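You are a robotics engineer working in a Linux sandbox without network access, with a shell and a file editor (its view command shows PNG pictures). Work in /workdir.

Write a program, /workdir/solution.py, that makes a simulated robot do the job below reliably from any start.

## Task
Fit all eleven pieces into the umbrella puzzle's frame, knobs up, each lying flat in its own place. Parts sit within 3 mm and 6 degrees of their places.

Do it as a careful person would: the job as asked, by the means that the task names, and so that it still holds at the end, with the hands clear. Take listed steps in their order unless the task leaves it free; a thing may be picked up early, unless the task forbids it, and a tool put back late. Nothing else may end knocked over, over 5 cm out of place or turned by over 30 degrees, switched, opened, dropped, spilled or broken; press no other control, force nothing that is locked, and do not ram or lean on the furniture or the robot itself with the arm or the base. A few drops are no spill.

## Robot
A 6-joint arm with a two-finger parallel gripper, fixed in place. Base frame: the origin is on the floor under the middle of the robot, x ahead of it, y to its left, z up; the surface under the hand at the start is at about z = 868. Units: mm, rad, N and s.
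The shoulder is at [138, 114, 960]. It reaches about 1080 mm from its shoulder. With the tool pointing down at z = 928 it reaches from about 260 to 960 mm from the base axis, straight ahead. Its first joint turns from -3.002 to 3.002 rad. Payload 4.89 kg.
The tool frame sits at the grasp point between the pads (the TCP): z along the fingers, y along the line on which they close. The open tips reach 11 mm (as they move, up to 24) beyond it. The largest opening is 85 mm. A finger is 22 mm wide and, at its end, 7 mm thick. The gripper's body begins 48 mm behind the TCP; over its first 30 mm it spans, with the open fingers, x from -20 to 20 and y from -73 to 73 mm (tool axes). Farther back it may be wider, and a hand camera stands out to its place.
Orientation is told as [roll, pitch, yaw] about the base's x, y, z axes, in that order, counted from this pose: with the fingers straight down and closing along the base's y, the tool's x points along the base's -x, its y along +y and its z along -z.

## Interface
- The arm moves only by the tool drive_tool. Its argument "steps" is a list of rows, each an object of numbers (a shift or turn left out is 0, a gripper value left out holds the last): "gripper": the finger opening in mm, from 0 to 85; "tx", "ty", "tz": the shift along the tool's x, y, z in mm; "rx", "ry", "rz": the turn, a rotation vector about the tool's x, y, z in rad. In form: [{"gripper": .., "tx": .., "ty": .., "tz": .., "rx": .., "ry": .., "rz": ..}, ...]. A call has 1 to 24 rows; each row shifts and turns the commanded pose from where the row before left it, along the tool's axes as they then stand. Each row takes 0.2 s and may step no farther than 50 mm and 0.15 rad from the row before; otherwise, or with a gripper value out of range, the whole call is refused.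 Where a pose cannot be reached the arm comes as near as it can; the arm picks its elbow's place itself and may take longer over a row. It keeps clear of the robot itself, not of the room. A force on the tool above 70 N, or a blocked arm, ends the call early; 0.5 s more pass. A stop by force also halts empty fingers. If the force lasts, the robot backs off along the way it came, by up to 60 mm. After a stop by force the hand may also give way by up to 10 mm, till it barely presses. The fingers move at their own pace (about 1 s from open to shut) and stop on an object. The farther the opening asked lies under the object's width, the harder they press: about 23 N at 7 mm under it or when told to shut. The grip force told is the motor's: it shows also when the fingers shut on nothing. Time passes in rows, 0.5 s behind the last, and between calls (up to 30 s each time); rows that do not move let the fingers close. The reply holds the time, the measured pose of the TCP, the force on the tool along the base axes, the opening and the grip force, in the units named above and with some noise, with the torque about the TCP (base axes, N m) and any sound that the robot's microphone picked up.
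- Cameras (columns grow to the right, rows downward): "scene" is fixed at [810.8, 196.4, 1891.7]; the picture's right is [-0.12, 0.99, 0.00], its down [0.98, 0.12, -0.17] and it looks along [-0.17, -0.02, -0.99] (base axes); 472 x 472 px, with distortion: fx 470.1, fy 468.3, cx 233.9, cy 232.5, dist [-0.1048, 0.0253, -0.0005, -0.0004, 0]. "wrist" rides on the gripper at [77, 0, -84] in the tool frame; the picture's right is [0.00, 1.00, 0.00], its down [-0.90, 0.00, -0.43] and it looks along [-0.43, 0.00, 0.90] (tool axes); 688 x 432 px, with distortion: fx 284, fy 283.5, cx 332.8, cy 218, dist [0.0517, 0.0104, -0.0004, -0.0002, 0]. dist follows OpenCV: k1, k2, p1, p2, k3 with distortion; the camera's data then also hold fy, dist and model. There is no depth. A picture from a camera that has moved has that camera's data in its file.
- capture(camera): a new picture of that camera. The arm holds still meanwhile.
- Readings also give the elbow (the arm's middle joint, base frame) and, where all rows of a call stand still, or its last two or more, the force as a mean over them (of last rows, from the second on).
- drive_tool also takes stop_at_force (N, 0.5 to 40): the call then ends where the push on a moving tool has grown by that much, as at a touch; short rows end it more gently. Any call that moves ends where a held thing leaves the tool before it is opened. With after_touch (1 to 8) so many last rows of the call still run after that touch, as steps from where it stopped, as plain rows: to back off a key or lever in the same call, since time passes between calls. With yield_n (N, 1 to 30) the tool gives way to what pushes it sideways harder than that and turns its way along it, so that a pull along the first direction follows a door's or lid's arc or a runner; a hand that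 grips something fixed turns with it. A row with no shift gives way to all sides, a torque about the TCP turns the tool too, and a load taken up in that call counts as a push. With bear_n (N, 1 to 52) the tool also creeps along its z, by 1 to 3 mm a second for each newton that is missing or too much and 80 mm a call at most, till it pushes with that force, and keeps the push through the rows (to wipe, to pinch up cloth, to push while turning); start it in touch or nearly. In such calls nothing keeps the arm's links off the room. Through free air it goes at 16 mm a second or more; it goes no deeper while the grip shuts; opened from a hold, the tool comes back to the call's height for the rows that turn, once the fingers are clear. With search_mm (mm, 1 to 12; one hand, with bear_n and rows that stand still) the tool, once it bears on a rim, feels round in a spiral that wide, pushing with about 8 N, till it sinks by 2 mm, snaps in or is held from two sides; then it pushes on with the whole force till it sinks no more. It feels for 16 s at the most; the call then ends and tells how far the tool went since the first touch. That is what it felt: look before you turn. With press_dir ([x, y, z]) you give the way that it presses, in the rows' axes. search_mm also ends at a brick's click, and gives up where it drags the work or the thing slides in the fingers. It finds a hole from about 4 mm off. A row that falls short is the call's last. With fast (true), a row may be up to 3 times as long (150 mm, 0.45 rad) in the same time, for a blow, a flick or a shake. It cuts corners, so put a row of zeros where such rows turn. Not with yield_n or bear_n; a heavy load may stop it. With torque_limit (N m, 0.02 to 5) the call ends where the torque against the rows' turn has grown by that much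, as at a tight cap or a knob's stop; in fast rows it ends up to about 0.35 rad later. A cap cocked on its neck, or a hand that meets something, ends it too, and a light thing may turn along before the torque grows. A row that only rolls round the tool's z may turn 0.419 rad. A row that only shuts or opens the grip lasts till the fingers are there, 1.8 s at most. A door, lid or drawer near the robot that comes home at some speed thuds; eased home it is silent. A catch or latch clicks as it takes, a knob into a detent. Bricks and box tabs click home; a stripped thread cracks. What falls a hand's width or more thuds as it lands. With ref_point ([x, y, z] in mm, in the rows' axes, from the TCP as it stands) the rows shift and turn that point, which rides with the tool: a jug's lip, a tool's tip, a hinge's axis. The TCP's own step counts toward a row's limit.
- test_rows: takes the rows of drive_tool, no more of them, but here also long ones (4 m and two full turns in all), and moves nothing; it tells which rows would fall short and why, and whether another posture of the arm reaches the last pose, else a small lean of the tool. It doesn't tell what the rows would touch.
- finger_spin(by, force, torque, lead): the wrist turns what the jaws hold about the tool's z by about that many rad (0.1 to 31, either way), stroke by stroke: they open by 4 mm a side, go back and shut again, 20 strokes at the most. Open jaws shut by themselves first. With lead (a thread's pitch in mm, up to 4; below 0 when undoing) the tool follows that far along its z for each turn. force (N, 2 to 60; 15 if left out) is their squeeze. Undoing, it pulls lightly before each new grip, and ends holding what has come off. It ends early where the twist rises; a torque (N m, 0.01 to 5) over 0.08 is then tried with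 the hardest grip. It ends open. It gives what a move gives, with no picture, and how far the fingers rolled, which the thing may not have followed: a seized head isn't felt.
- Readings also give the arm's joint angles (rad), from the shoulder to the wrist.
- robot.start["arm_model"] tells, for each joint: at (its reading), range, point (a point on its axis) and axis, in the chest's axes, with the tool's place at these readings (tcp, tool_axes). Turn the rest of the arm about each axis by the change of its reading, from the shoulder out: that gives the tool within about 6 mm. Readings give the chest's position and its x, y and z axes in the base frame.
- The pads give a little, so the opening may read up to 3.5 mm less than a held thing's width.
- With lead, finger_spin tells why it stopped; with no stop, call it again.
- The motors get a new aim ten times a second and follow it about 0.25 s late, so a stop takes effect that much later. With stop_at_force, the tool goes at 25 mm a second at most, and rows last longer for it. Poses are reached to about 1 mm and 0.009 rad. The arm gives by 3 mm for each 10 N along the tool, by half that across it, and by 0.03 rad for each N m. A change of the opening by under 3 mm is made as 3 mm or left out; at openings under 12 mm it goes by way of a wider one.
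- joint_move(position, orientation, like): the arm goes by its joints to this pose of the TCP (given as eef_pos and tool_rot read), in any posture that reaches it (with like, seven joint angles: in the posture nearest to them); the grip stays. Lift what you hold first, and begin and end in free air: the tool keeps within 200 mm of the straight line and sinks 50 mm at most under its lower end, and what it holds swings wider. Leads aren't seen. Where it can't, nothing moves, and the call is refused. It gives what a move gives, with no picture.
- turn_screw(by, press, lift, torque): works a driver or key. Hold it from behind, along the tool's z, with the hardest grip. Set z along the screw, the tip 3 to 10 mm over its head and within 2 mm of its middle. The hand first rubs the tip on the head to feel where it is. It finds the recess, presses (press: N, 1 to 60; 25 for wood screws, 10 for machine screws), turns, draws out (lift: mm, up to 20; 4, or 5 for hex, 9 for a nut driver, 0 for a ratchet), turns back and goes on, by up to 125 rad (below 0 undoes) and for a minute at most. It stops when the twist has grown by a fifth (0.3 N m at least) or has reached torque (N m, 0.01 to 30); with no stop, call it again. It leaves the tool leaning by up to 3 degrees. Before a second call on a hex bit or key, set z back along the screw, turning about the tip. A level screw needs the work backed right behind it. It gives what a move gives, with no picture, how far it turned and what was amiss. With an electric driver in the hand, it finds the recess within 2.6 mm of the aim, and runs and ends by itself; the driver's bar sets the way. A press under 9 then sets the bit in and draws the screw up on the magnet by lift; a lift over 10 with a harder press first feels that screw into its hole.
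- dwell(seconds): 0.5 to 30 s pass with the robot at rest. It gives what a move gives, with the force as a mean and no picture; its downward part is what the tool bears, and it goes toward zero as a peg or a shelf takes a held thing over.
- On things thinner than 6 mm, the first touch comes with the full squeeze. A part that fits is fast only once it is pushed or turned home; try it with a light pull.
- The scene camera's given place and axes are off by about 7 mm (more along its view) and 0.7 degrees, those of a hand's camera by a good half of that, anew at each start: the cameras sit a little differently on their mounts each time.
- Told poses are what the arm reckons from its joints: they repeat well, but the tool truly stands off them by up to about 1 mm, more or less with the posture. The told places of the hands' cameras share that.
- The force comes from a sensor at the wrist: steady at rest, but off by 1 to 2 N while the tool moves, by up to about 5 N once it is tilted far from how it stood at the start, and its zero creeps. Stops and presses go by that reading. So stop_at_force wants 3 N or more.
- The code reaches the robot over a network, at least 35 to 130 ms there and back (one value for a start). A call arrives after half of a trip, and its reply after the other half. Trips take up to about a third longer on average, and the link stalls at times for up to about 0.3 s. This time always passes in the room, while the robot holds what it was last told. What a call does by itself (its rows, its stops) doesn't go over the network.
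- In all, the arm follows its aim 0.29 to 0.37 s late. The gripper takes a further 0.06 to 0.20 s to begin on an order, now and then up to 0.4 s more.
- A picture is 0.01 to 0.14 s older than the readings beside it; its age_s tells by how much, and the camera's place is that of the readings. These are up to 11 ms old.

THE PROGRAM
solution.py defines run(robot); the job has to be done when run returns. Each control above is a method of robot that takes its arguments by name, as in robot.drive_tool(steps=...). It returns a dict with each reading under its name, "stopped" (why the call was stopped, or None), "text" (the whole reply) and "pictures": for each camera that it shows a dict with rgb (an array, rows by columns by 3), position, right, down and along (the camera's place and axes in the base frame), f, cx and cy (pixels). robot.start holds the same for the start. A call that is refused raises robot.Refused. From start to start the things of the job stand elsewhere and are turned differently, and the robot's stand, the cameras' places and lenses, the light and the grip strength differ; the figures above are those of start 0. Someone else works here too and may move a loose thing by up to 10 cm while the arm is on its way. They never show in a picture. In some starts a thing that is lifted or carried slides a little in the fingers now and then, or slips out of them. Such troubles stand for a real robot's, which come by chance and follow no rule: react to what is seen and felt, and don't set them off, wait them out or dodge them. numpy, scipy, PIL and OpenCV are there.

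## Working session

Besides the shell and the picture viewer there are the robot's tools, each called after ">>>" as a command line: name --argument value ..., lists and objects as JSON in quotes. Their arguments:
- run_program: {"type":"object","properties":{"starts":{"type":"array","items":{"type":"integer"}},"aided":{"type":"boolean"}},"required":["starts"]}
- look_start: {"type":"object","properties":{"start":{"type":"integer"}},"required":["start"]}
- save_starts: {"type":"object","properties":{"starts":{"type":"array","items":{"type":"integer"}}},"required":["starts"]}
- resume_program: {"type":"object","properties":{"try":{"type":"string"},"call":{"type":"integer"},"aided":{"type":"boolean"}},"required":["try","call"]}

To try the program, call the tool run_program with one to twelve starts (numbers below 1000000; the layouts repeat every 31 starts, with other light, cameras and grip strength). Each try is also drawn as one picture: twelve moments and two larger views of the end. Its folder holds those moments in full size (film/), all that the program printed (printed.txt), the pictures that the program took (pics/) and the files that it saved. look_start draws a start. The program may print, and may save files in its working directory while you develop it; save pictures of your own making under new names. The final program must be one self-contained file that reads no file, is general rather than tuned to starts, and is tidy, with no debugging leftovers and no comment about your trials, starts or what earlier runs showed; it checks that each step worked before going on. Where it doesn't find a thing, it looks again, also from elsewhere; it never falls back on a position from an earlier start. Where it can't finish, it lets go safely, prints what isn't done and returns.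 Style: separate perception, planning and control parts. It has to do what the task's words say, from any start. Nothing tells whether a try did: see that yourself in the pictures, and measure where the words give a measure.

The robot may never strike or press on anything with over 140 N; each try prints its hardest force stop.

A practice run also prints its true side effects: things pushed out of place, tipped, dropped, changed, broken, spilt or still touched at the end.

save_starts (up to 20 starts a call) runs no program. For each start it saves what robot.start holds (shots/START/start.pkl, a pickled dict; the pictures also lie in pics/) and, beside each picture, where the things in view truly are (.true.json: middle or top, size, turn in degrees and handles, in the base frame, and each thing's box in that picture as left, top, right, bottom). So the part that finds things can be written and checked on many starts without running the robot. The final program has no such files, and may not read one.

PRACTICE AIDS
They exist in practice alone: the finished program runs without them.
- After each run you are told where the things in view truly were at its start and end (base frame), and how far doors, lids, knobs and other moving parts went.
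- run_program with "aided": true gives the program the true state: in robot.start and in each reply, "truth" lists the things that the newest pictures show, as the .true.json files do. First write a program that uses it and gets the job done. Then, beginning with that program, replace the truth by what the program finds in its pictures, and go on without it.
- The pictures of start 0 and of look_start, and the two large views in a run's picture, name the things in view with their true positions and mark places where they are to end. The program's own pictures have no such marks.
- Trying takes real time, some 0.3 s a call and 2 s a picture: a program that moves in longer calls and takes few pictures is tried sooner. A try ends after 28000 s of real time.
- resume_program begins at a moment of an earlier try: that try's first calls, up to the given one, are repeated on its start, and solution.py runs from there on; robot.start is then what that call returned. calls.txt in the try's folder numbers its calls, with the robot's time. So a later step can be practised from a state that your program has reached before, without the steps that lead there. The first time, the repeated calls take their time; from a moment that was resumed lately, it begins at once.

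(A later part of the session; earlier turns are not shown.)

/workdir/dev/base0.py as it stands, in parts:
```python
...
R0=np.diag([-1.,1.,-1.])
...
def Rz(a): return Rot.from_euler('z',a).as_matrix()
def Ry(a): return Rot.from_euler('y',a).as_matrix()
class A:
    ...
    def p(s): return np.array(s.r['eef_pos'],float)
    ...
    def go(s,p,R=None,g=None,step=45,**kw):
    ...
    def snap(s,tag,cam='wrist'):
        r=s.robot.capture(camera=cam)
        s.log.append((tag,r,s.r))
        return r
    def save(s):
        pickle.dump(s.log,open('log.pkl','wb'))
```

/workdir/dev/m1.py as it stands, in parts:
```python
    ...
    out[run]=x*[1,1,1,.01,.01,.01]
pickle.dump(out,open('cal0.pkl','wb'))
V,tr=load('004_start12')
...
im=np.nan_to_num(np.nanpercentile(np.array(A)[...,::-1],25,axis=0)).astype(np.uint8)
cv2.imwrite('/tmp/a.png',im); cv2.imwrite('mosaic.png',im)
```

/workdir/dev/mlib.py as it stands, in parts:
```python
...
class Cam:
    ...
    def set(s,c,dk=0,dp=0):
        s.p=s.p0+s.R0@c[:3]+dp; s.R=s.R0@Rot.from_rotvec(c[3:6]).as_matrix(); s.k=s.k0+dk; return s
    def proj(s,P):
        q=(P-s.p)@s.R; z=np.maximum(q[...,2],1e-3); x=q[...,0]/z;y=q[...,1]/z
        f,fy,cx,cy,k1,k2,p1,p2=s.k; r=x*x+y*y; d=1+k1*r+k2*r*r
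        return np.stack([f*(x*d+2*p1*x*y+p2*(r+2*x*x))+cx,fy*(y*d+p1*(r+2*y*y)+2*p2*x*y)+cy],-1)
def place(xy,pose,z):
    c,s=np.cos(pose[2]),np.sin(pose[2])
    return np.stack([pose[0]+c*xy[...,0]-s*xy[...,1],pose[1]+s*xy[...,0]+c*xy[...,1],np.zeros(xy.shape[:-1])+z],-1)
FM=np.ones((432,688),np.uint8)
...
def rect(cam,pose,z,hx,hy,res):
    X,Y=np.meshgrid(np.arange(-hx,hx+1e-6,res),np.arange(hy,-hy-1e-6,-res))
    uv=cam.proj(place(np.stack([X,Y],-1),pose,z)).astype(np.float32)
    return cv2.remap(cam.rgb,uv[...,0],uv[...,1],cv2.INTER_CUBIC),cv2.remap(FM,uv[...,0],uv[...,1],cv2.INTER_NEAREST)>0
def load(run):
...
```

View /tmp/a.png

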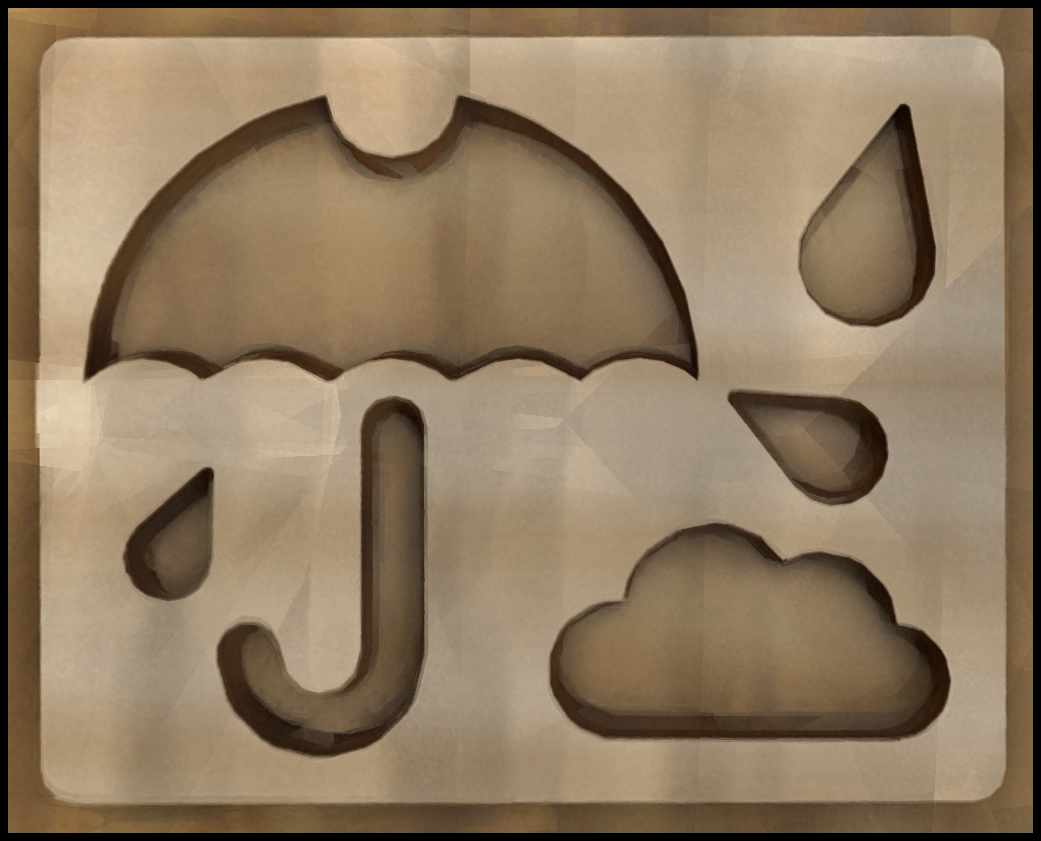

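```bash
cd /workdir/dev; cat >> mlib.py <<'E'
def resample(P,step):
    Q=np.vstack([P,P[:1]]); d=np.r_[0,np.cumsum(np.linalg.norm(np.diff(Q,axis=0),axis=1))]
    t=np.linspace(0,d[-1],int(round(d[-1]/step)),endpoint=False)
    return np.stack([np.interp(t,d,Q[:,0]),np.interp(t,d,Q[:,1])],1)
def area(P): return 0.5*np.sum(P[:,0]*np.roll(P[:,1],-1)-P[:,1]*np.roll(P[:,0],-1))
def normals(P,s=1.0):
    Q=ndi.gaussian_filter1d(P,s,axis=0,mode='wrap')
    t=np.roll(Q,-1,0)-np.roll(Q,1,0); t/=np.linalg.norm(t,axis=1)[:,None]
    return np.stack([t[:,1],-t[:,0]],1)
def edges(cam,P,N,pose,z,rng,mode):
    """returns uv of edge, image normal, weight"""
    if not hasattr(cam,'lin'): cam.lin=cv2.GaussianBlur((cam.rgb.astype(np.float32)/255)**GAM,(0,0),0.6)
    uv=cam.proj(place(P,pose,z)); T=np.stack([-N[:,1],N[:,0]],1)
    t=cam.proj(place(P+0.1*T,pose,z))-uv; t/=np.linalg.norm(t,axis=1)[:,None]
    n=np.stack([t[:,1],-t[:,0]],1); o=cam.proj(place(P+0.1*N,pose,z))-uv
    sc=(n*o).sum(1)*10; n*=np.sign(sc)[:,None]; sc=np.abs(sc)
    s=np.arange(-rng-2,rng+2.01,0.25)
    q=(uv[:,None]+s[None,:,None]*n[:,None]).astype(np.float32)
    I=cv2.remap(cam.lin,q[...,0],q[...,1],cv2.INTER_CUBIC)
    ok=(cv2.remap(FM,q[...,0],q[...,1],cv2.INTER_NEAREST)>0).all(1)
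    D=ndi.gaussian_filter1d(I,1.5,axis=1,order=1,mode='nearest')*4
    G=-D.mean(2) if mode=='frame' else np.linalg.norm(D,axis=2)
    k=np.argmax(G[:,7:-7],1)+7; i=np.arange(len(k))
    a,b,c=G[i,k-1],G[i,k],G[i,k+1]
    ok&=(b>a)&(b>c)&(b>0.012)
    d=s[k]+0.25*np.clip(0.5*(a-c)/(a-2*b+c-1e-12),-1,1)
    return uv+d[:,None]*n,n,ok*np.clip(b/0.05,0,1),sc,d
GAM=1.0
E
cat > m2.py <<'E'
from mlib import *
import mlib,sys
mlib.GAM=float(sys.argv[1])
cal=pickle.load(open('cal0.pkl','rb'))
im=cv2.imread('mosaic.png'); g=im[...,0].astype(np.float32)
ref=cv2.dilate(cv2.GaussianBlur(g,(0,0),2),np.ones((25,25)))
m=((g>0.62*ref)&(g>70)).astype(np.uint8)
n,l,st,_=cv2.connectedComponentsWithStats(m,connectivity=4); m=(l==1+np.argmax(st[1:,4])).astype(np.uint8)
C,H=cv2.findContours(m,cv2.RETR_CCOMP,cv2.CHAIN_APPROX_NONE)
C=sorted([c[:,0]*[.25,-.25]+[-130,105] for c in C if cv2.contourArea(c)>3000],key=lambda p:-abs(area(p)))
print([round(area(c)) for c in C])
o=np.vstack([np.array([sx*112,sy*87])+8*np.stack([np.cos(a),np.sin(a)],1) for k,(sx,sy) in enumerate([(1,1),(-1,1),(-1,-1),(1,-1)]) for a in [np.linspace(0,np.pi/2,8)+k*np.pi/2]])
C=[resample(o,1.5)]+[resample(ndi.gaussian_filter1d(c if area(c)<0 else c[::-1],2,axis=0,mode='wrap'),0.75) for c in C[1:]]
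runs={}
for run in cal:
    V,tr=load(run); runs[run]=dict(F=[c for t,c in V if t.startswith('frame')],x=np.r_[cal[run],tr['frame'],883,np.zeros(5)])
    runs[run]['dp']=np.zeros((len(runs[run]['F']),3))
eps=np.r_[[.01]*3,[1e-4]*3,.01,.01,1e-4,.01,.01,.01,.01,1e-4,1e-4]
dk=lambda x:np.array([x[10],x[10],x[11],x[12],x[13],x[14],0,0])
for it in range(8):
    P=np.vstack(C); N=np.vstack([normals(c) for c in C]); offs=[];ws=[]
    for run,r in runs.items():
        x=r['x']; F=r['F']; dp=r['dp']
        E=[edges(c.set(x,dk(x),dp[i]),P,N,x[6:9],x[9],3 if it<2 else 1.5,'frame') for i,c in enumerate(F)]
        def f(i,x,d): return ((F[i].set(x,dk(x),d).proj(place(P,x[6:9],x[9]))-E[i][0])*E[i][1]).sum(1)*(E[i][2]>0)
        n=15+3*len(F)
        for k in range(3):
            A=np.zeros((n,n));b=np.zeros(n);rs=[]
            for i in range(len(F)):
                r0=f(i,x,dp[i]); w=E[i][2]/(1+(r0/0.4)**2)/0.3**2/10
                J=np.stack([(f(i,x+e,dp[i])-r0)/e.sum() for e in np.diag(eps)]+[(f(i,x,dp[i]+e*.01)-r0)/.01 for e in np.eye(3)],1)
                ix=np.r_[0:15,15+3*i:18+3*i]; A[np.ix_(ix,ix)]+=J.T@(J*w[:,None]); b[ix]-=J.T@(w*r0); rs.append(r0[E[i][2]>0.5])
            A[15:,15:]+=np.eye(n-15)/0.3**2; b[15:]-=dp.ravel()/0.3**2
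            s=np.linalg.solve(A,b); x+=s[:15]; dp+=s[15:].reshape(-1,3)
        for i in range(len(F)):
            offs.append(-f(i,x,dp[i])/E[i][3]); ws.append(E[i][2]*E[i][3]**2)
        if it==7:
            np.set_printoptions(suppress=True,linewidth=200)
            print(run,x.round(4),'mad',np.median(np.abs(np.concatenate(rs))).round(3),'dp',dp.std(0).round(2),np.abs(dp).max(0).round(2))
    offs=np.array(offs);ws=np.array(ws); mu=np.zeros(len(P))
    for k in range(5):
        w=ws/(1+((offs-mu)/0.2)**2); mu=(w*offs).sum(0)/(w.sum(0)+1e-3)
    P=P+mu[:,None]*N; C=np.split(P,np.cumsum([len(c) for c in C])[:-1])
    if it<7: C=[resample(ndi.gaussian_filter1d(c,0.5,axis=0,mode='wrap'),0.75 if k else 1.5) for k,c in enumerate(C)]
o=C[0]
for name,m,a in (('R',o[:,0]>118,0),('L',o[:,0]<-118,0),('T',o[:,1]>93,1),('B',o[:,1]<-93,1)):
    m=m&(np.abs(o[:,1-a])<(80 if a==0 else 105)); print(name,np.polyfit(o[m,1-a],o[m,a],1).round(4))
for c in C: print(c.min(0).round(2),c.max(0).round(2),np.ptp(c,axis=0).round(2))
pickle.dump((C,{k:r['x'] for k,r in runs.items()}),open('frame1.pkl','wb'))
E
time python3 m2.py 2.2;time python3 m2.py 1.0
```

```text
[46103, -7897, -2080, -2022, -1266, -769, -514]
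004_start5 [ -0.1934  -0.2653   8.7008  -0.001   -0.0061   0.0014 746.7558  30.047   -0.0374 876.2818  -0.8232  -0.2117  -0.6362  -0.0005  -0.0001] mad 0.081 dp [0.22 0.27 0.17] [0.49 0.48 0.46]
004_start12 [ -0.3098 -17.4382  36.0613   0.0053  -0.0024   0.0095 780.7657  10.0393  -3.1228 840.998   -1.0186  -0.3733  -0.6631  -0.0019   0.0004] mad 0.085 dp [0.26 0.29 0.36] [0.57 0.96 0.98]
004_start27 [ -1.7663   0.9229  -8.7711  -0.0034   0.0041  -0.0094 798.9649 184.4179  -0.1681 890.1976  -0.6317  -0.2954  -0.5839  -0.0002  -0.0001] mad 0.074 dp [0.26 0.21 0.17] [0.6  0.34 0.33]
R [ -0.0009 120.863 ]
L [  -0.0026 -120.3884]
T [ 0.0021 95.7615]
B [  0.0018 -95.2418]
[-120.61  -95.46] [120.97  96.03] [241.58 191.49]
[-108.56    9.86] [44.64 81.1 ] [153.2   71.24]
[  7.4  -79.28] [107.02 -25.6 ] [99.62 53.68]
[-75.54 -83.75] [-24.08   5.84] [51.46 89.58]
[69.48 23.47] [103.72  78.91] [34.24 55.44]
[ 51.79 -20.85] [91.8   7.31] [40.01 28.16]
[-98.86 -44.85] [-76.93 -11.89] [21.92 32.97]
[46103, -7897, -2080, -2022, -1266, -769, -514]
004_start5 [ -0.187   -0.2343   8.7136  -0.0006  -0.0061   0.0014 746.7694  30.0339  -0.0376 876.3081  -0.9829  -0.1776  -0.7743  -0.0001  -0.0001] mad 0.093 dp [0.22 0.26 0.17] [0.48 0.48 0.44]
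004_start12 [ -0.2985 -17.3666  36.0738   0.0056  -0.0024   0.0095 780.7722  10.0644  -3.1229 841.0285  -1.1451  -0.3361  -0.6646  -0.0017   0.0005] mad 0.09 dp [0.26 0.3  0.36] [0.57 0.96 0.99]
004_start27 [ -1.7584   0.9511  -8.705   -0.0031   0.0041  -0.0094 798.9715 184.3947  -0.1682 890.1693  -0.7854  -0.273   -0.6654  -0.0001   0.    ] mad 0.085 dp [0.25 0.19 0.17] [0.59 0.32 0.34]
R [ -0.001 120.929]
L [  -0.0027 -120.4536]
T [ 0.0023 95.8325]
B [  0.0019 -95.2589]
[-120.66  -95.48] [121.04  96.1 ] [241.7  191.58]
[-108.36   10.  ] [44.51 80.96] [152.87  70.95]
[  7.48 -79.16] [106.88 -25.64] [99.4  53.52]
[-75.43 -83.63] [-24.14   5.77] [51.29 89.39]
[69.55 23.59] [103.6   78.81] [34.05 55.22]
[ 51.89 -20.73] [91.69  7.23] [39.8  27.96]
[-98.75 -44.74] [-77.05 -11.98] [21.7  32.75]
real	0m15.141s
user	0m15.095s
sys	0m0.536s

real	0m13.592s
user	0m13.623s
sys	0m0.496s
```

```bash
cd /workdir/dev; python3 - <<'E'
s=open('m2.py').read()
s=s.replace("            s=np.linalg.solve(A,b)","            A[9,9]+=1e9\n            s=np.linalg.solve(A,b)")
s=s.replace("    if it<7: C=","""    o=C[0]; rows=[];rhs=[]
    for a,sg,h in ((0,1,120),(0,-1,120),(1,1,95),(1,-1,95)):
        q=o[(sg*o[:,a]>h-2)&(np.abs(o[:,1-a])<(80 if a==0 else 105))]
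        for x_,y_ in q: rows.append([x_,-y_,1,0] if a==0 else [y_,x_,0,1]); rhs.append(sg*h)
    u=np.linalg.lstsq(np.array(rows),np.array(rhs),rcond=None)[0]
    C=[c@np.array([[u[0],u[1]],[-u[1],u[0]]])+u[2:] for c in C]
    if it<7: C=""")
open('m2.py','w').write(s)
E
python3 m2.py 2.2
cat > m3.py <<'E'
from mlib import *
C,X=pickle.load(open('frame1.pkl','rb'))
dk=lambda x:np.array([x[10],x[10],x[11],x[12],x[13],x[14],0,0])
ims={}
for run,x in X.items():
    V,tr=load(run)
    for t,c in V:
        if t[0]=='p':
            c.set(x,dk(x)); d=np.linalg.norm(c.p[:2]-tr[t][:2])
            if d<20 and (t not in ims or d<ims[t][0]): ims[t]=(d,rect(c,tr[t],876,36,48,0.25)[0])
L=[ims['p%d'%k][1] for k in range(11)]; L.append(L[0]*0)
pickle.dump(L,open('pim.pkl','wb'))
cv2.imwrite('/tmp/a.png',np.vstack([np.hstack(L[:6]),np.hstack(L[6:])])[...,::-1])
E
python3 m3.py
```

```text
[46103, -7897, -2080, -2022, -1266, -769, -514]
004_start5 [ -0.1901   2.3769   2.7419  -0.0027  -0.0062   0.0015 746.9939  30.2952  -0.0356 883.       0.2812  -0.2238  -0.1846  -0.       0.    ] mad 0.081 dp [0.14 0.16 0.16] [0.37 0.33 0.39]
004_start12 [ -0.29     0.374   -1.7329   0.0038  -0.0025   0.0095 780.559    9.7826  -3.1209 883.       0.0537  -0.3631  -0.2321  -0.0015   0.0005] mad 0.085 dp [0.22 0.48 0.36] [0.52 1.35 1.02]
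004_start27 [ -1.7497  -2.3917  -2.1499  -0.0051   0.0041  -0.0094 799.2229 184.6398  -0.1662 883.       0.4804  -0.2958  -0.1284   0.0002   0.    ] mad 0.073 dp [0.13 0.15 0.17] [0.27 0.33 0.36]
R [  0.001  119.9969]
L [  -0.0008 -119.9965]
T [ 0.0002 95.0032]
B [ -0.0001 -95.0032]
[-120.07  -95.03] [120.11  95.06] [240.17 190.09]
[-108.21    9.68] [44.2  80.41] [152.41  70.73]
[  7.01 -79.27] [106.09 -25.82] [99.08 53.44]
[-75.49 -83.47] [-24.28   5.61] [51.21 89.08]
[68.96 22.92] [103.03  78.06] [34.06 55.14]
[ 51.29 -21.14] [91.07  6.91] [39.78 28.05]
[-98.66 -44.71] [-76.79 -11.94] [21.87 32.77]
```

View /tmp/a.png

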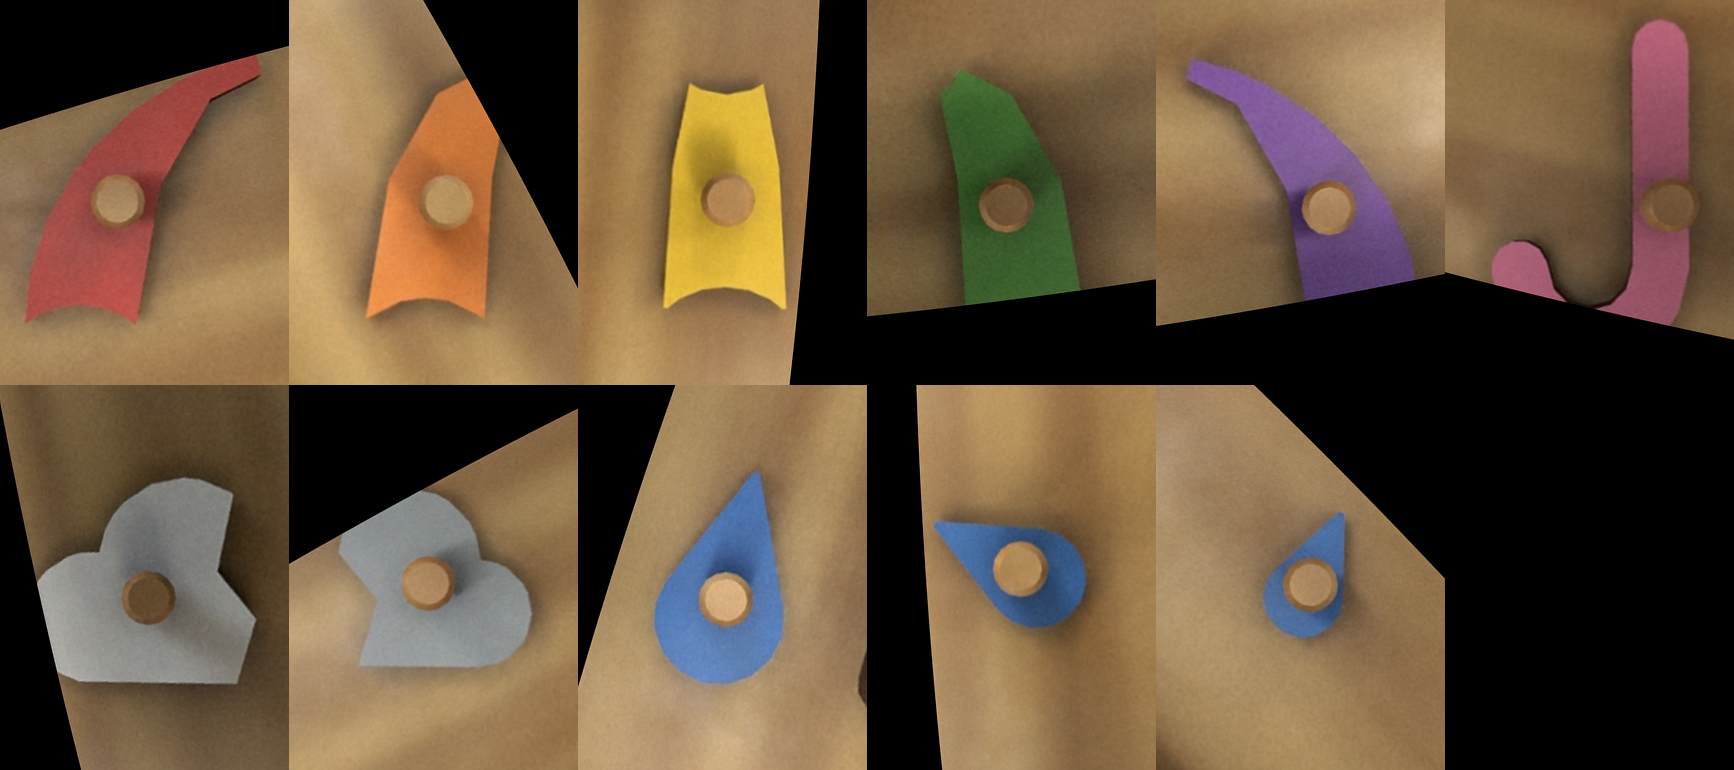

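```bash
cd /workdir/dev; cat > m4.py <<'E'
from mlib import *
import mlib
mlib.GAM=1.0
np.set_printoptions(suppress=True,linewidth=200)
C,X=pickle.load(open('frame1.pkl','rb'))
dk=lambda x:np.array([x[10],x[10],x[11],x[12],x[13],x[14],0,0])
views={k:[] for k in range(11)}
for run,x in X.items():
    V,tr=load(run)
    for t,c in V:
        if t[0]=='p': views[int(t[1:])].append((run,c,tr[t],x))
def px(k,pts): 
    p=np.array(pts,float)-[289*(k%6),385*(k//6)]; return p*[.25,-.25]+[-36,48]
red=px(0,[(26,322),(50,309),(80,304),(110,310),(136,323),(149,255),(161,185),(210,101),(261,73),(255,54),(205,70),(140,110),(85,165),(50,220),(33,270)])
org=px(1,[(367,318),(395,303),(426,298),(455,303),(484,318),(488,250),(492,180),(508,92),(487,69),(439,92),(390,182),(379,250)])
yel=px(2,[(664,308),(690,293),(724,288),(755,293),(786,309),(779,168),(764,85),(727,94),(690,84),(674,166)])
wh=px(6,[(237,683),(255,619),(218,571),(233,494),(190,478),(150,483),(115,510),(100,552),(65,556),(35,585),(26,620),(40,660),(80,681)])
gr=px(7,[(360,665),(485,666),(520,650),(532,610),(517,575),(481,559),(470,520),(440,495),(400,486),(365,495),(353,482),(339,548),(377,598)])
def shrink(c,cen):
    c=c[::-1]; c=c-0.5*normals(c); return c-(c.min(0)+c.max(0))/2+cen
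init=[red,org,yel,org*[-1,1],red*[-1,1],shrink(C[3],[0,0]),wh,gr,shrink(C[4],[0,0]),shrink(C[5],[0,0]),shrink(C[6],[0,0])]
knob=np.array([px(k,[p])[0] for k,p in enumerate([(118,201),(446,201),(727,200),(1006,204),(1330,206),(1662,204),(148,598),(427,584),(724,599),(1022,570),(1308,586)])])
def vis(cam,P,pose,z,kn):
    W=place(P,pose,z); K=place(kn[None],pose,z)[0]; d=cam.p-W; d=d[:,:2]/d[:,2:]*(893-z)
    t=np.clip(((K[:2]-W[:,:2])*d).sum(1)/(d*d).sum(1),0,1)
    return np.linalg.norm(W[:,:2]+t[:,None]*d-K[:2],axis=1)>7.3
OUT=[];VV=[]
for k in range(11):
    P=resample(init[k] if area(init[k])>0 else init[k][::-1],0.5)
    vs=views[k]; poses=[v[2].copy() for v in vs]; z=876.
    runs=sorted(set(v[0] for v in vs))
    for it in range(12):
        N=normals(P); offs=[];ws=[]
        for i,(run,c,_,x) in enumerate(vs):
            c.set(x,dk(x))
            E=edges(c,P,N,poses[i],z,[5,4,3,2,2][it] if it<5 else 1.5,'piece'); w0=E[2]*vis(c,P,poses[i],z,knob[k])
            f=lambda p:((c.proj(place(P,p,z))-E[0])*E[1]).sum(1)*(w0>0)
            for _ in range(4):
                r=f(poses[i]); w=w0/(1+(r/(1.5 if it<3 else .5))**2); J=np.stack([(f(poses[i]+e)-r)/e.sum() for e in np.diag([.01,.01,1e-4])],1)
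                poses[i]=poses[i]-np.linalg.solve(J.T@(J*w[:,None]),J.T@(w*r))
            offs.append(-f(poses[i])/E[3]); ws.append(w0*E[3]**2)
        offs=np.array(offs);ws=np.array(ws); mu=np.zeros(len(P))
        for _ in range(5):
            w=ws/(1+((offs-mu)/0.2)**2); mu=(w*offs).sum(0)/(w.sum(0)+1e-3)
        if it>1:
            P=P+mu[:,None]*N
            if it<11: P=resample(ndi.gaussian_filter1d(P,0.5,axis=0,mode='wrap'),0.5)
    # height from parallax
    A=[];b=[]
    for i,(run,c,_,x) in enumerate(vs):
        d=(c.p[:2]-poses[i][:2])/(c.p[2]-z)
        for a in (0,1):
            row=np.zeros(1+2*len(runs)); row[0]=-d[a]; row[1+2*runs.index(run)+a]=1; A.append(row); b.append(poses[i][a])
    u=np.linalg.lstsq(np.array(A),np.array(b),rcond=None)[0]
    print(k,len(vs),'size',np.ptp(P,axis=0).round(2),'z',round(z+u[0],2),'res',(np.array(A)@u-b).std().round(2),'mad',np.median(np.abs((offs-mu)[ws>0])).round(3),'dyaw',np.degrees([p[2]-v[2][2] for p,v in zip(poses,vs)]).round(1))
    OUT.append(P); VV.append([(v[1],p) for v,p in zip(vs,poses)])
pickle.dump((OUT,knob,VV),open('pieces1.pkl','wb'))
E
python3 m4.py
```

```text
0 4 size [59.02 67.53] z 873.66 res 0.18 mad 0.049 dyaw [ 0. -0.  0.  0.]
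1 7 size [35.41 61.94] z 873.96 res 0.08 mad 0.035 dyaw [ 0.1 -0.1 -0.  -0.1 -0.4 -0.4 -0.4]
2 8 size [30.63 56.18] z 873.66 res 0.1 mad 0.027 dyaw [0.2 0.2 0.2 0.2 0.3 0.3 0.3 0.2]
3 12 size [35.23 61.85] z 874.04 res 0.13 mad 0.045 dyaw [0.1 0.  0.1 0.  0.7 0.7 0.6 0.7 0.6 0.5 0.5 0.6]
4 12 size [59.08 67.47] z 874.05 res 0.11 mad 0.057 dyaw [ 0.3  0.1  0.2  0.1 -0.3 -0.3 -0.2 -0.3 -0.1 -0.1 -0.1 -0.1]
5 4 size [49.71 86.43] z 873.89 res 0.03 mad 0.034 dyaw [0.6 0.5 0.5 0.6]
6 12 size [56.99 51.65] z 874.1 res 0.11 mad 0.036 dyaw [0.2 0.1 0.1 0.2 0.1 0.1 0.  0.1 0.5 0.6 0.5 0.6]
7 4 size [48.18 46.49] z 873.66 res 0.08 mad 0.031 dyaw [0.3 0.2 0.1 0.2]
8 8 size [32.38 53.14] z 874.03 res 0.1 mad 0.049 dyaw [-0.4 -0.4 -0.4 -0.2  0.2  0.2  0.1  0.3]
9 11 size [38.   26.52] z 873.69 res 0.12 mad 0.049 dyaw [ 0.  -0.2 -0.2 -0.3  0.3  0.5  0.4 -0.4 -0.3 -0.3 -0.2]
10 4 size [20.43 31.21] z 874.22 res 0.14 mad 0.037 dyaw [0.3 0.4 0.4 0.5]
```

```bash
cd /workdir/dev; sed -i 's/z=876\./z=874./; s/P=resample(init\[k\] if area(init\[k\])>0 else init\[k\]\[::-1\],0.5)/P=resample(init[k] if area(init[k])>0 else init[k][::-1],0.5)*(1 if k in (5,8,9,10) else 1.016)/' m4.py; python3 m4.py
cat > m5.py <<'E'
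from mlib import *
from scipy.optimize import minimize
OUT,knob,VV=pickle.load(open('pieces1.pkl','rb'))
T=[]
for k,i in ((0,0),(2,2),(5,2),(5,3),(8,2),(10,2),(6,2),(4,3)):
    c,p=VV[k][i]; uv=c.proj(place(OUT[k],p,874)); o=(c.proj(place(knob[k][None],p,880))[0]-55).astype(int); o=np.maximum(o,0)
    im=cv2.resize(c.rgb[o[1]:o[1]+110,o[0]:o[0]+110],None,fx=4,fy=4,interpolation=cv2.INTER_CUBIC)
    for q in ((uv-o+.5)*4-.5)[::3]: cv2.circle(im,tuple(np.round(q).astype(int)),0,(255,255,255))
    T.append(im)
cv2.imwrite('/tmp/a.png',np.vstack([np.hstack(T[:4]),np.hstack(T[4:])])[...,::-1])
E
python3 m5.py
```

```text
0 4 size [59.94 68.62] z 873.66 res 0.18 mad 0.05 dyaw [ 0. -0. -0.  0.]
1 7 size [36.02 62.97] z 873.96 res 0.08 mad 0.036 dyaw [ 0.1 -0.1 -0.  -0.  -0.4 -0.4 -0.4]
2 8 size [31.13 57.11] z 873.66 res 0.1 mad 0.028 dyaw [0.2 0.2 0.2 0.2 0.3 0.3 0.3 0.2]
3 12 size [35.82 62.91] z 874.05 res 0.13 mad 0.045 dyaw [ 0.1 -0.   0.1  0.   0.8  0.7  0.6  0.7  0.6  0.5  0.5  0.6]
4 12 size [60.08 68.65] z 874.05 res 0.11 mad 0.057 dyaw [ 0.2  0.1  0.1  0.1 -0.3 -0.3 -0.2 -0.3 -0.1 -0.1 -0.1 -0.1]
5 4 size [50.18 87.95] z 873.91 res 0.03 mad 0.033 dyaw [0.2 0.2 0.2 0.2]
6 12 size [57.89 52.49] z 874.1 res 0.11 mad 0.035 dyaw [0.3 0.1 0.1 0.2 0.1 0.  0.  0.1 0.5 0.6 0.5 0.6]
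7 4 size [48.95 47.48] z 873.66 res 0.08 mad 0.029 dyaw [0.3 0.2 0.1 0.2]
8 8 size [32.89 53.98] z 874.03 res 0.1 mad 0.049 dyaw [-0.3 -0.4 -0.4 -0.2  0.1  0.2  0.1  0.3]
9 11 size [38.61 26.97] z 873.69 res 0.12 mad 0.051 dyaw [-0.  -0.2 -0.3 -0.4  0.2  0.5  0.3 -0.4 -0.3 -0.2 -0.2]
10 4 size [20.83 31.61] z 874.17 res 0.14 mad 0.036 dyaw [0.3 0.3 0.4 0.5]
```

View /tmp/a.png

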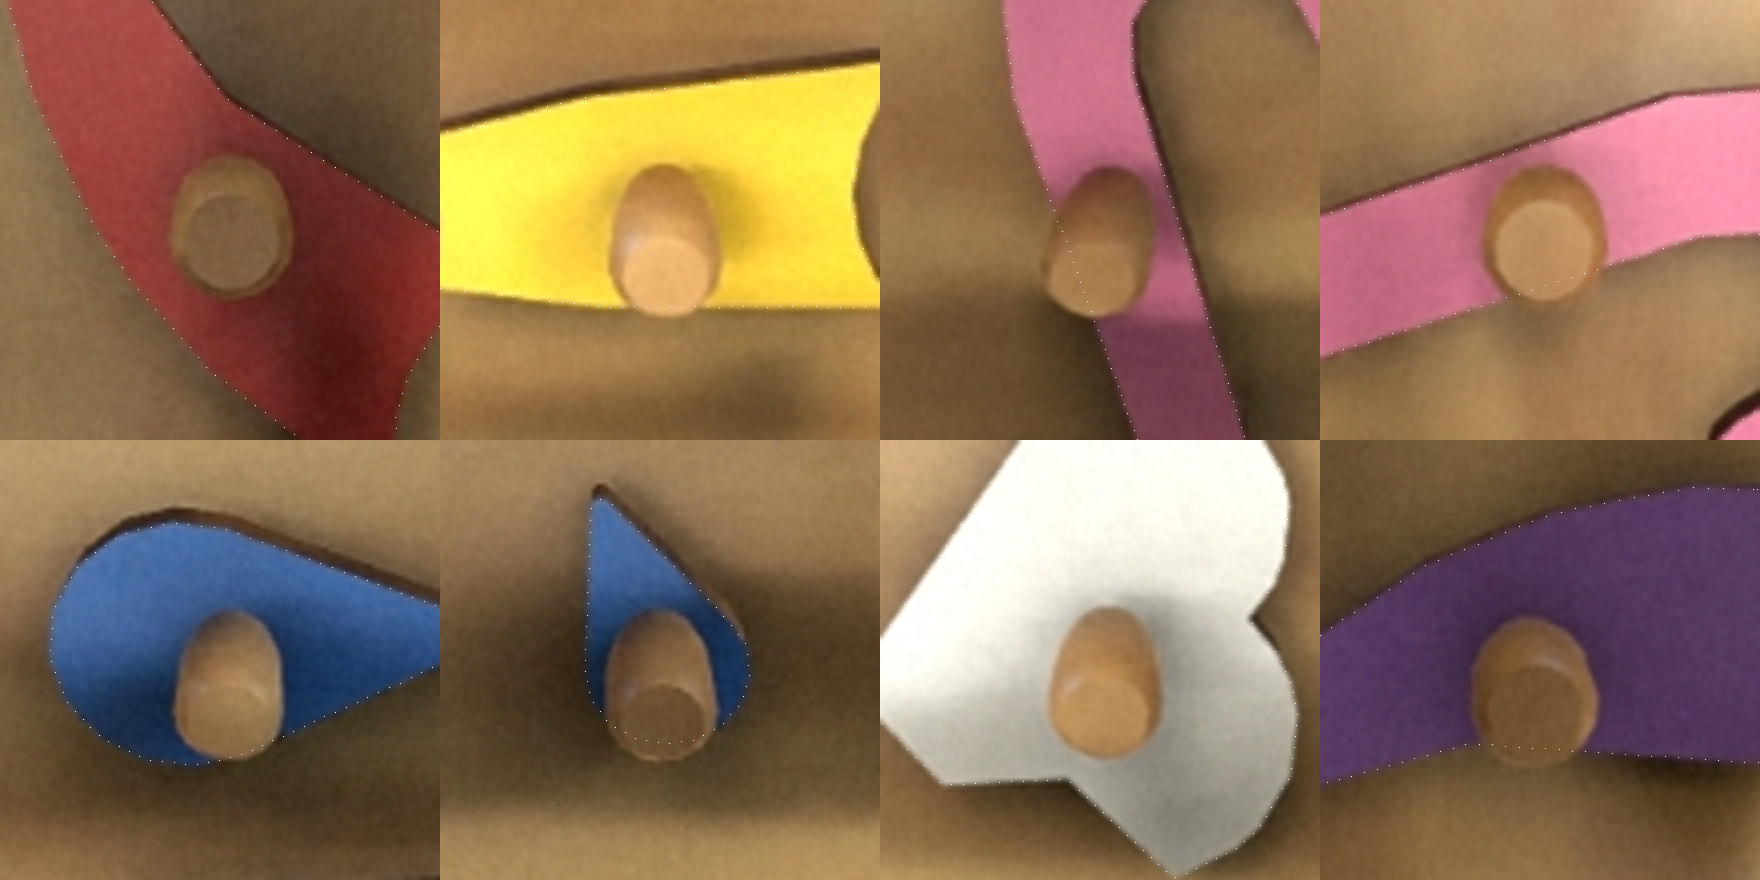

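```bash
cd /workdir/dev; cat > m6.py <<'E'
from mlib import *
from scipy.optimize import minimize,least_squares
from scipy.spatial import cKDTree
np.set_printoptions(suppress=True,linewidth=200)
OUT,knob,VV=pickle.load(open('pieces1.pkl','rb'))
C,X=pickle.load(open('frame1.pkl','rb'))
a=np.linspace(0,2*np.pi,72,endpoint=False); U=np.stack([np.cos(a),np.sin(a)],1)
K=[]
for k in range(11):
    def sc(x,zz=(890,)):
        s=0
        for c,p in VV[k]:
            d=c.p[:2]-place(x[None,:2],p,0)[0,:2]; n=np.linalg.norm(d); ang=np.arctan2(d[1],d[0])-p[2]
            m=np.cos(a-ang)*n<4
            if n>15: m&=np.cos(a-ang)>-0.5
            f=lambda r:np.stack([ndi.map_coordinates(c.lin[...,ch],c.proj(place(x[:2]+r*U[m],p,zz[0]))[:,::-1].T,order=1) for ch in range(3)],1)
            s+=np.sqrt(np.linalg.norm(f(x[2]+.3)-f(x[2]-.3),axis=1)).sum()
        return -s
    best=min((minimize(sc,np.r_[knob[k]+o,5.5],method='Nelder-Mead',options=dict(initial_simplex=np.r_[knob[k]+o,5.5]+np.vstack([np.zeros(3),np.eye(3)*.4]))) for o in ([0,0],[1,0],[-1,0],[0,1],[0,-1])),key=lambda r:r.fun)
    P=OUT[k]; M=cv2.moments(P.astype(np.float32))
    print(k,best.x.round(2),'centroid',np.round([M['m10']/M['m00'],M['m01']/M['m00']],2),'bbox',((P.min(0)+P.max(0))/2).round(2)); K.append(best.x[:2])
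PP=[P-k for P,k in zip(OUT,K)]
pock=[1,1,1,1,1,3,2,2,4,5,6]
ll=[(-107.5,10.5),(-78,10.5),(-47.5,10.5),(-22,10.5),(-16.5,10.5),(-75,-83),(7.5,-78.7),(56.6,-78.7),(69.5,23.5),(51.8,-20.6),(-98.1,-44.2)]
x0=np.array([[*(np.array(l)-P.min(0)),0] for l,P in zip(ll,PP)])
def gaps(x):
    x=x.reshape(11,3); W=[place(P,p*[1,1,.02],0)[:,:2] for P,p in zip(PP,x)]; out=[];kind=[]
    for k in range(11):
        O=[C[pock[k]]]+[W[j] for j in range(11) if j!=k and pock[j]==pock[k]]
        N=np.vstack([normals(o) for o in O]); n0=len(O[0]); O=np.vstack(O)
        d,i=cKDTree(O).query(W[k]); out.append(((W[k]-O[i])*N[i]).sum(1)); kind.append(i>=n0)
    return out,kind
def res(x):
    g,kd=gaps(x[:33]); return np.concatenate(g)-np.where(np.concatenate(kd),x[34],x[33])
r=least_squares(res,np.r_[x0.ravel(),.5,1],loss='soft_l1',f_scale=.1,diff_step=None)
x=r.x[:33].reshape(11,3)*[1,1,.02]; print('wall gap',r.x[33],'piece gap',r.x[34])
g,kd=gaps(r.x[:33])
for k in range(11): print(k,x[k,:2].round(2),np.degrees(x[k,2]).round(2),np.percentile(g[k][~kd[k]],[2,25,50,75,98]).round(2),np.percentile(g[k][kd[k]],[2,50,98]).round(2) if kd[k].any() else '')
PP=[place(P,[0,0,p[2]],0)[:,:2] for P,p in zip(PP,x)]
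pickle.dump((C,PP,x[:,:2]),open('model.pkl','wb'))
im=np.full((1200,1500,3),255,np.uint8)
D=lambda P,c:cv2.polylines(im,[np.int32((P*[6,-6]+[750,600])*16)],True,c,1,cv2.LINE_AA,4)
for c in C: D(c,(0,0,0))
for P,p in zip(PP,x): D(P+p[:2],(0,0,255)); D(U*5.5+p[:2],(255,0,0))
cv2.imwrite('/tmp/a.png',im)
E
python3 m6.py
```

```text
0 [-5.12 -1.71  5.34] centroid [-5.44 -2.38] bbox [0.07 0.49]
1 [ 2.91 -1.95  5.37] centroid [ 2.58 -2.72] bbox [ 1.25 -0.37]
2 [ 1.03 -1.88  6.02] centroid [ 1.02 -1.91] bbox [ 0.75 -1.17]
3 [-2.59 -2.69  6.05] centroid [-2.58 -2.72] bbox [-1.24 -0.43]
4 [ 5.46 -2.36  6.05] centroid [ 5.43 -2.37] bbox [-0.01  0.6 ]
5 [18.29 -3.91  5.38] centroid [ 8.09 -8.91] bbox [ 0.01 -0.03]
6 [ 0.92 -4.74  5.99] centroid [ 0.91 -4.72] bbox [-0.54 -0.9 ]
7 [-0.85 -1.6   5.99] centroid [-0.77 -1.6 ] bbox [0.5 1. ]
8 [ 1.46 -4.75  6.04] centroid [ 1.44 -4.76] bbox [ 0.01 -0.01]
9 [2.68 1.2  6.06] centroid [2.66 1.26] bbox [ 0.04 -0.  ]
10 [ 1.36 -2.31  6.01] centroid [ 1.34 -2.23] bbox [ 0.05 -0.07]
wall gap 0.5719044486029589 piece gap 0.6847355784566729
0 [-82.8   43.07] 0.18 [0.5  0.55 0.58 0.61 0.67] [0.6  0.69 0.81]
1 [-58.58  40.77] -0.32 [0.53 0.57 0.6  0.62 0.83] [0.6  0.69 0.78]
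2 [-32.05  38.  ] 0.63 [0.52 0.54 0.56 0.58 0.67] [0.61 0.69 0.75]
3 [-5.23 40.01] 0.39 [0.53 0.56 0.59 0.61 0.82] [0.61 0.69 0.77]
4 [19.06 42.37] -0.18 [0.51 0.55 0.57 0.59 0.65] [0.61 0.69 0.78]
5 [-31.59 -42.85] 0.0 [0.5  0.56 0.59 0.6  0.65] 
6 [ 37.9  -56.48] 0.53 [-0.18  0.53  0.54  0.56  0.59] [0.6  0.67 0.74]
7 [ 79.66 -57.7 ] 0.63 [0.42 0.53 0.55 0.57 0.68] [0.61 0.67 0.75]
8 [87.45 45.73] -0.02 [0.52 0.57 0.59 0.61 0.65] 
9 [73.86 -5.9 ] 0.05 [0.51 0.55 0.57 0.59 0.64] 
10 [-86.35 -30.62] 0.03 [0.47 0.53 0.56 0.59 0.7 ] 
```

View /tmp/a.png

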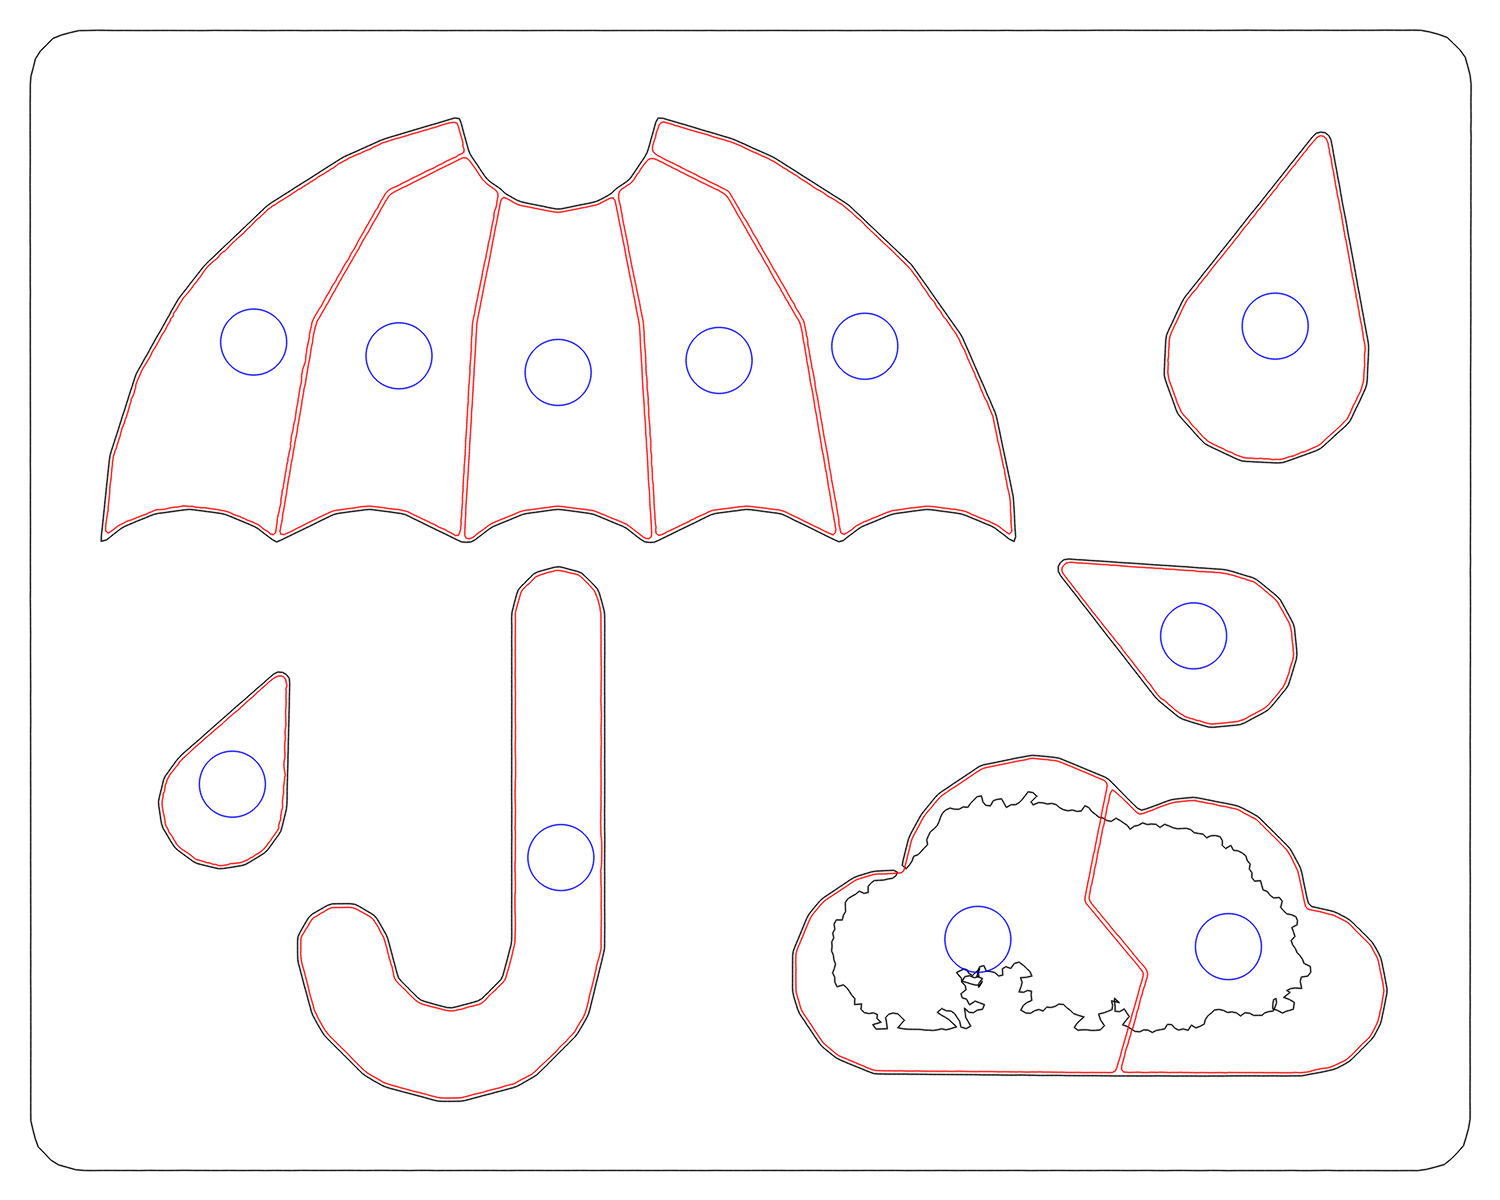

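```bash
cd /workdir; cat dev/base0.py - > solution.py <<'E'
def run(robot):
    np.set_printoptions(suppress=True)
    a=A(robot)
    a.go(a.p+[0,0,50])
    a.go([600,100,a.p[2]])
    def show(t,p,R): print(t,np.round(a.p-p,1),np.round(Rot.from_matrix(a.R@R.T).as_rotvec()*1000).astype(int),end=' | ')
    for p,R in (([700,100,930],R0),([850,-30,930],Rz(2)@R0@Ry(0.3))):
        p=np.array(p,float)
        for i in range(5):
            a.go(p,R); show('c',p,R)
        print()
        for i in range(3):
            a.r=robot.drive_tool(steps=[{'tx':0}]); show('z',p,R)
        print()
        for d in ([0,0,-2],[0.2,0,0],[-0.2,0,0],[0,0.2,0],[0,-0.2,0],[0,0,2]):
            for i in range(5):
                t=R.T@d; p=p+d
                a.r=robot.drive_tool(steps=[dict(tx=t[0],ty=t[1],tz=t[2])]); show('',p,R)
            print(d)
    for g in (0,12,24,40):
        a.go([600,60,930],R0,g=g);a.go([600,60,898],R0,g=g)
        r=robot.drive_tool(steps=[dict(tz=0.6)]*20,stop_at_force=3); a.r=r
        print(g,r['eef_pos'],r['ft_force'],r['stopped'],r['grip_width'])
        r=robot.dwell(seconds=1); print(r['eef_pos'],r['ft_force'])
    a.go([600,60,940],R0,g=12)
    for q in ([717,70],[748,20]):
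        a.go(q+[940],R0);a.go(q+[910],R0)
        r=robot.drive_tool(steps=[dict(tz=0.6)]*24,stop_at_force=3); a.r=r
        print(q,r['eef_pos'],r['ft_force'],r['stopped'],r['grip_width'])
        a.go(q+[940],R0)
    print(r['text'])
    a.go([700,100,1100],Rz(1.57)@R0@Ry(-1.2),g=20)
    a.snap('s','scene')
    a.save()
E
```

```text
(no output)
```

>>> run_program --starts '[5]' --aided true

```text
start 5: the program ran to its end; ended at 126 s after 105 calls; force stops 0; side effects: none; picture: runs/005_start5/film.png
truly, at the start (base frame, mm): puzzle frame middle [748.0, 30.0, 875.0], turned -2.0 degrees; canopy piece middle [660.0, -186.0, 880.0], turned 161.0 degrees; canopy piece middle [539.0, 79.0, 880.0], turned 152.0 degrees; canopy piece middle [640.0, 196.0, 880.0], turned -176.0 degrees; canopy piece middle [515.0, 221.0, 880.0], turned -152.0 degrees; canopy piece middle [833.0, 206.0, 880.0], turned -108.0 degrees; handle piece middle [837.0, -207.0, 880.0], turned 60.0 degrees; cloud piece middle [537.0, -30.0, 880.0], turned -36.0 degrees; cloud piece middle [541.0, -132.0, 880.0], turned 61.0 degrees; large raindrop piece middle [630.0, -307.0, 880.0], turned 123.0 degrees; medium raindrop piece middle [746.0, 204.0, 880.0], turned -4.0 degrees; small raindrop piece middle [744.0, -227.0, 880.0], turned -105.0 degrees
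truly, at the end (base frame, mm): puzzle frame middle [748.0, 30.0, 875.0], turned -2.0 degrees; canopy piece middle [539.0, 79.0, 880.0], turned 152.0 degrees; canopy piece middle [640.0, 196.0, 880.0], turned -176.0 degrees; canopy piece middle [515.0, 221.0, 880.0], turned -152.0 degrees; canopy piece middle [833.0, 206.0, 880.0], turned -108.0 degrees; handle piece middle [837.0, -207.0, 880.0], turned 60.0 degrees; cloud piece middle [537.0, -30.0, 880.0], turned -36.0 degrees; cloud piece middle [541.0, -132.0, 880.0], turned 61.0 degrees; medium raindrop piece middle [746.0, 204.0, 880.0], turned -4.0 degrees; small raindrop piece middle [744.0, -227.0, 880.0], turned -105.0 degrees
truly, parts that move: first bench drawer slides from 0 (shut) to 360 (open) mm: 0 at the start, 0 to 0 on the way, 0 at the end
2  0.4  0.1] [ 0 -5  3] |  [0.  0.4 0.1] [ 0 -5  3] |  [-0.6 -0.5  0.1] [ 0 -5  3] | [-0.2, 0, 0]
 [-0.6 -0.7  0.1] [ 0 -5  3] |  [-0.4  0.6  0.2] [ 0 -5  3] |  [-0.4  0.3  0.2] [ 0 -5  3] |  [-0.4  0.1  0.2] [ 0 -5  3] |  [-0.4 -0.1  0.2] [ 0 -5  3] | [0, 0.2, 0]
 [-0.4  0.1  0.2] [ 0 -5  3] |  [-0.4  0.3  0.2] [ 0 -5  3] |  [-0.4  0.5  0.2] [ 0 -5  3] |  [-0.4  0.7  0.2] [ 0 -5  3] |  [-0.4 -0.4  0. ] [ 0 -5  3] | [0, -0.2, 0]
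 [-0.8 -0.2  0.1] [ 0 -5  3] |  [-0.7 -0.4  0.2] [ 0 -5  3] |  [-0.5 -0.4  0.3] [ 0 -5  3] |  [-0.6 -0.3  0.3] [ 0 -5  3] |  [-0.6 -0.4  0.4] [ 0 -5  3] | [0, 0, 2]
0 [600.2, 59.8, 891.9] [-0.4, 0.3, 0.2] stopped in row 14: the force on the tool changed by as much as was asked; the commanded pose now lies on the row's line, as far along as the tool got 0.0
[600.2, 59.8, 891.9] [-0.2, -0.2, 0.1]
12 [600.1, 60.0, 892.3] [0.6, 0.2, 0.3] stopped in row 14: the force on the tool changed by as much as was asked; the commanded pose now lies on the row's line, as far along as the tool got 12.0
[600.1, 60.0, 892.3] [0.5, 0.1, 0.4]
24 [600.4, 60.4, 892.1] [0.6, -0.2, 0.8] stopped in row 15: the force on the tool changed by as much as was asked; the commanded pose now lies on the row's line, as far along as the tool got 24.0
[600.4, 60.4, 892.1] [0.5, 0.2, 0.2]
40 [600.4, 59.6, 890.5] [0.3, -0.4, 0.6] stopped in row 15: the force on the tool changed by as much as was asked; the commanded pose now lies on the row's line, as far along as the tool got 40.0
[600.4, 59.6, 890.5] [0.2, -0.3, 0.4]
[717, 70] [717.7, 70.0, 901.0] [0.3, 0.4, 0.6] stopped in row 20: the force on the tool changed by as much as was asked; the commanded pose now lies on the row's line, as far along as the tool got 12.0
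[748, 20] [748.2, 20.4, 907.4] [0.1, 0.3, 0.8] stopped in row 9: the force on the tool changed by as much as was asked; the commanded pose now lies on the row's line, as far along as the tool got 12.0
time_s: 121.8
eef_pos: [748.2, 20.4, 907.4]
tool_rot: [-0.005, -0.007, -0.003]
ft_force: [0.1, 0.3, 0.8]
moment: [-0.04, -0.05, 0.01]
grip_width: 12.0
finger_force: 0.0
joint angles: [-0.164, 0.55, 0.0, 1.48, 2.037, 1.576, -0.161]
elbow: [280.0, -28.9, 1321.9]
joints allow a turn about the tool's z of: [3.142, -2.793]
chest position: [0.1, 0.0, 960.1]
chest axes: [[1.0, 0.0, 0.0], [0.0, 1.0, 0.0], [0.0, 0.0, 1.0]]
stopped in row 9: the force on the tool changed by as much as was asked; the commanded pose now lies on the row's line, as far along as the tool got
```

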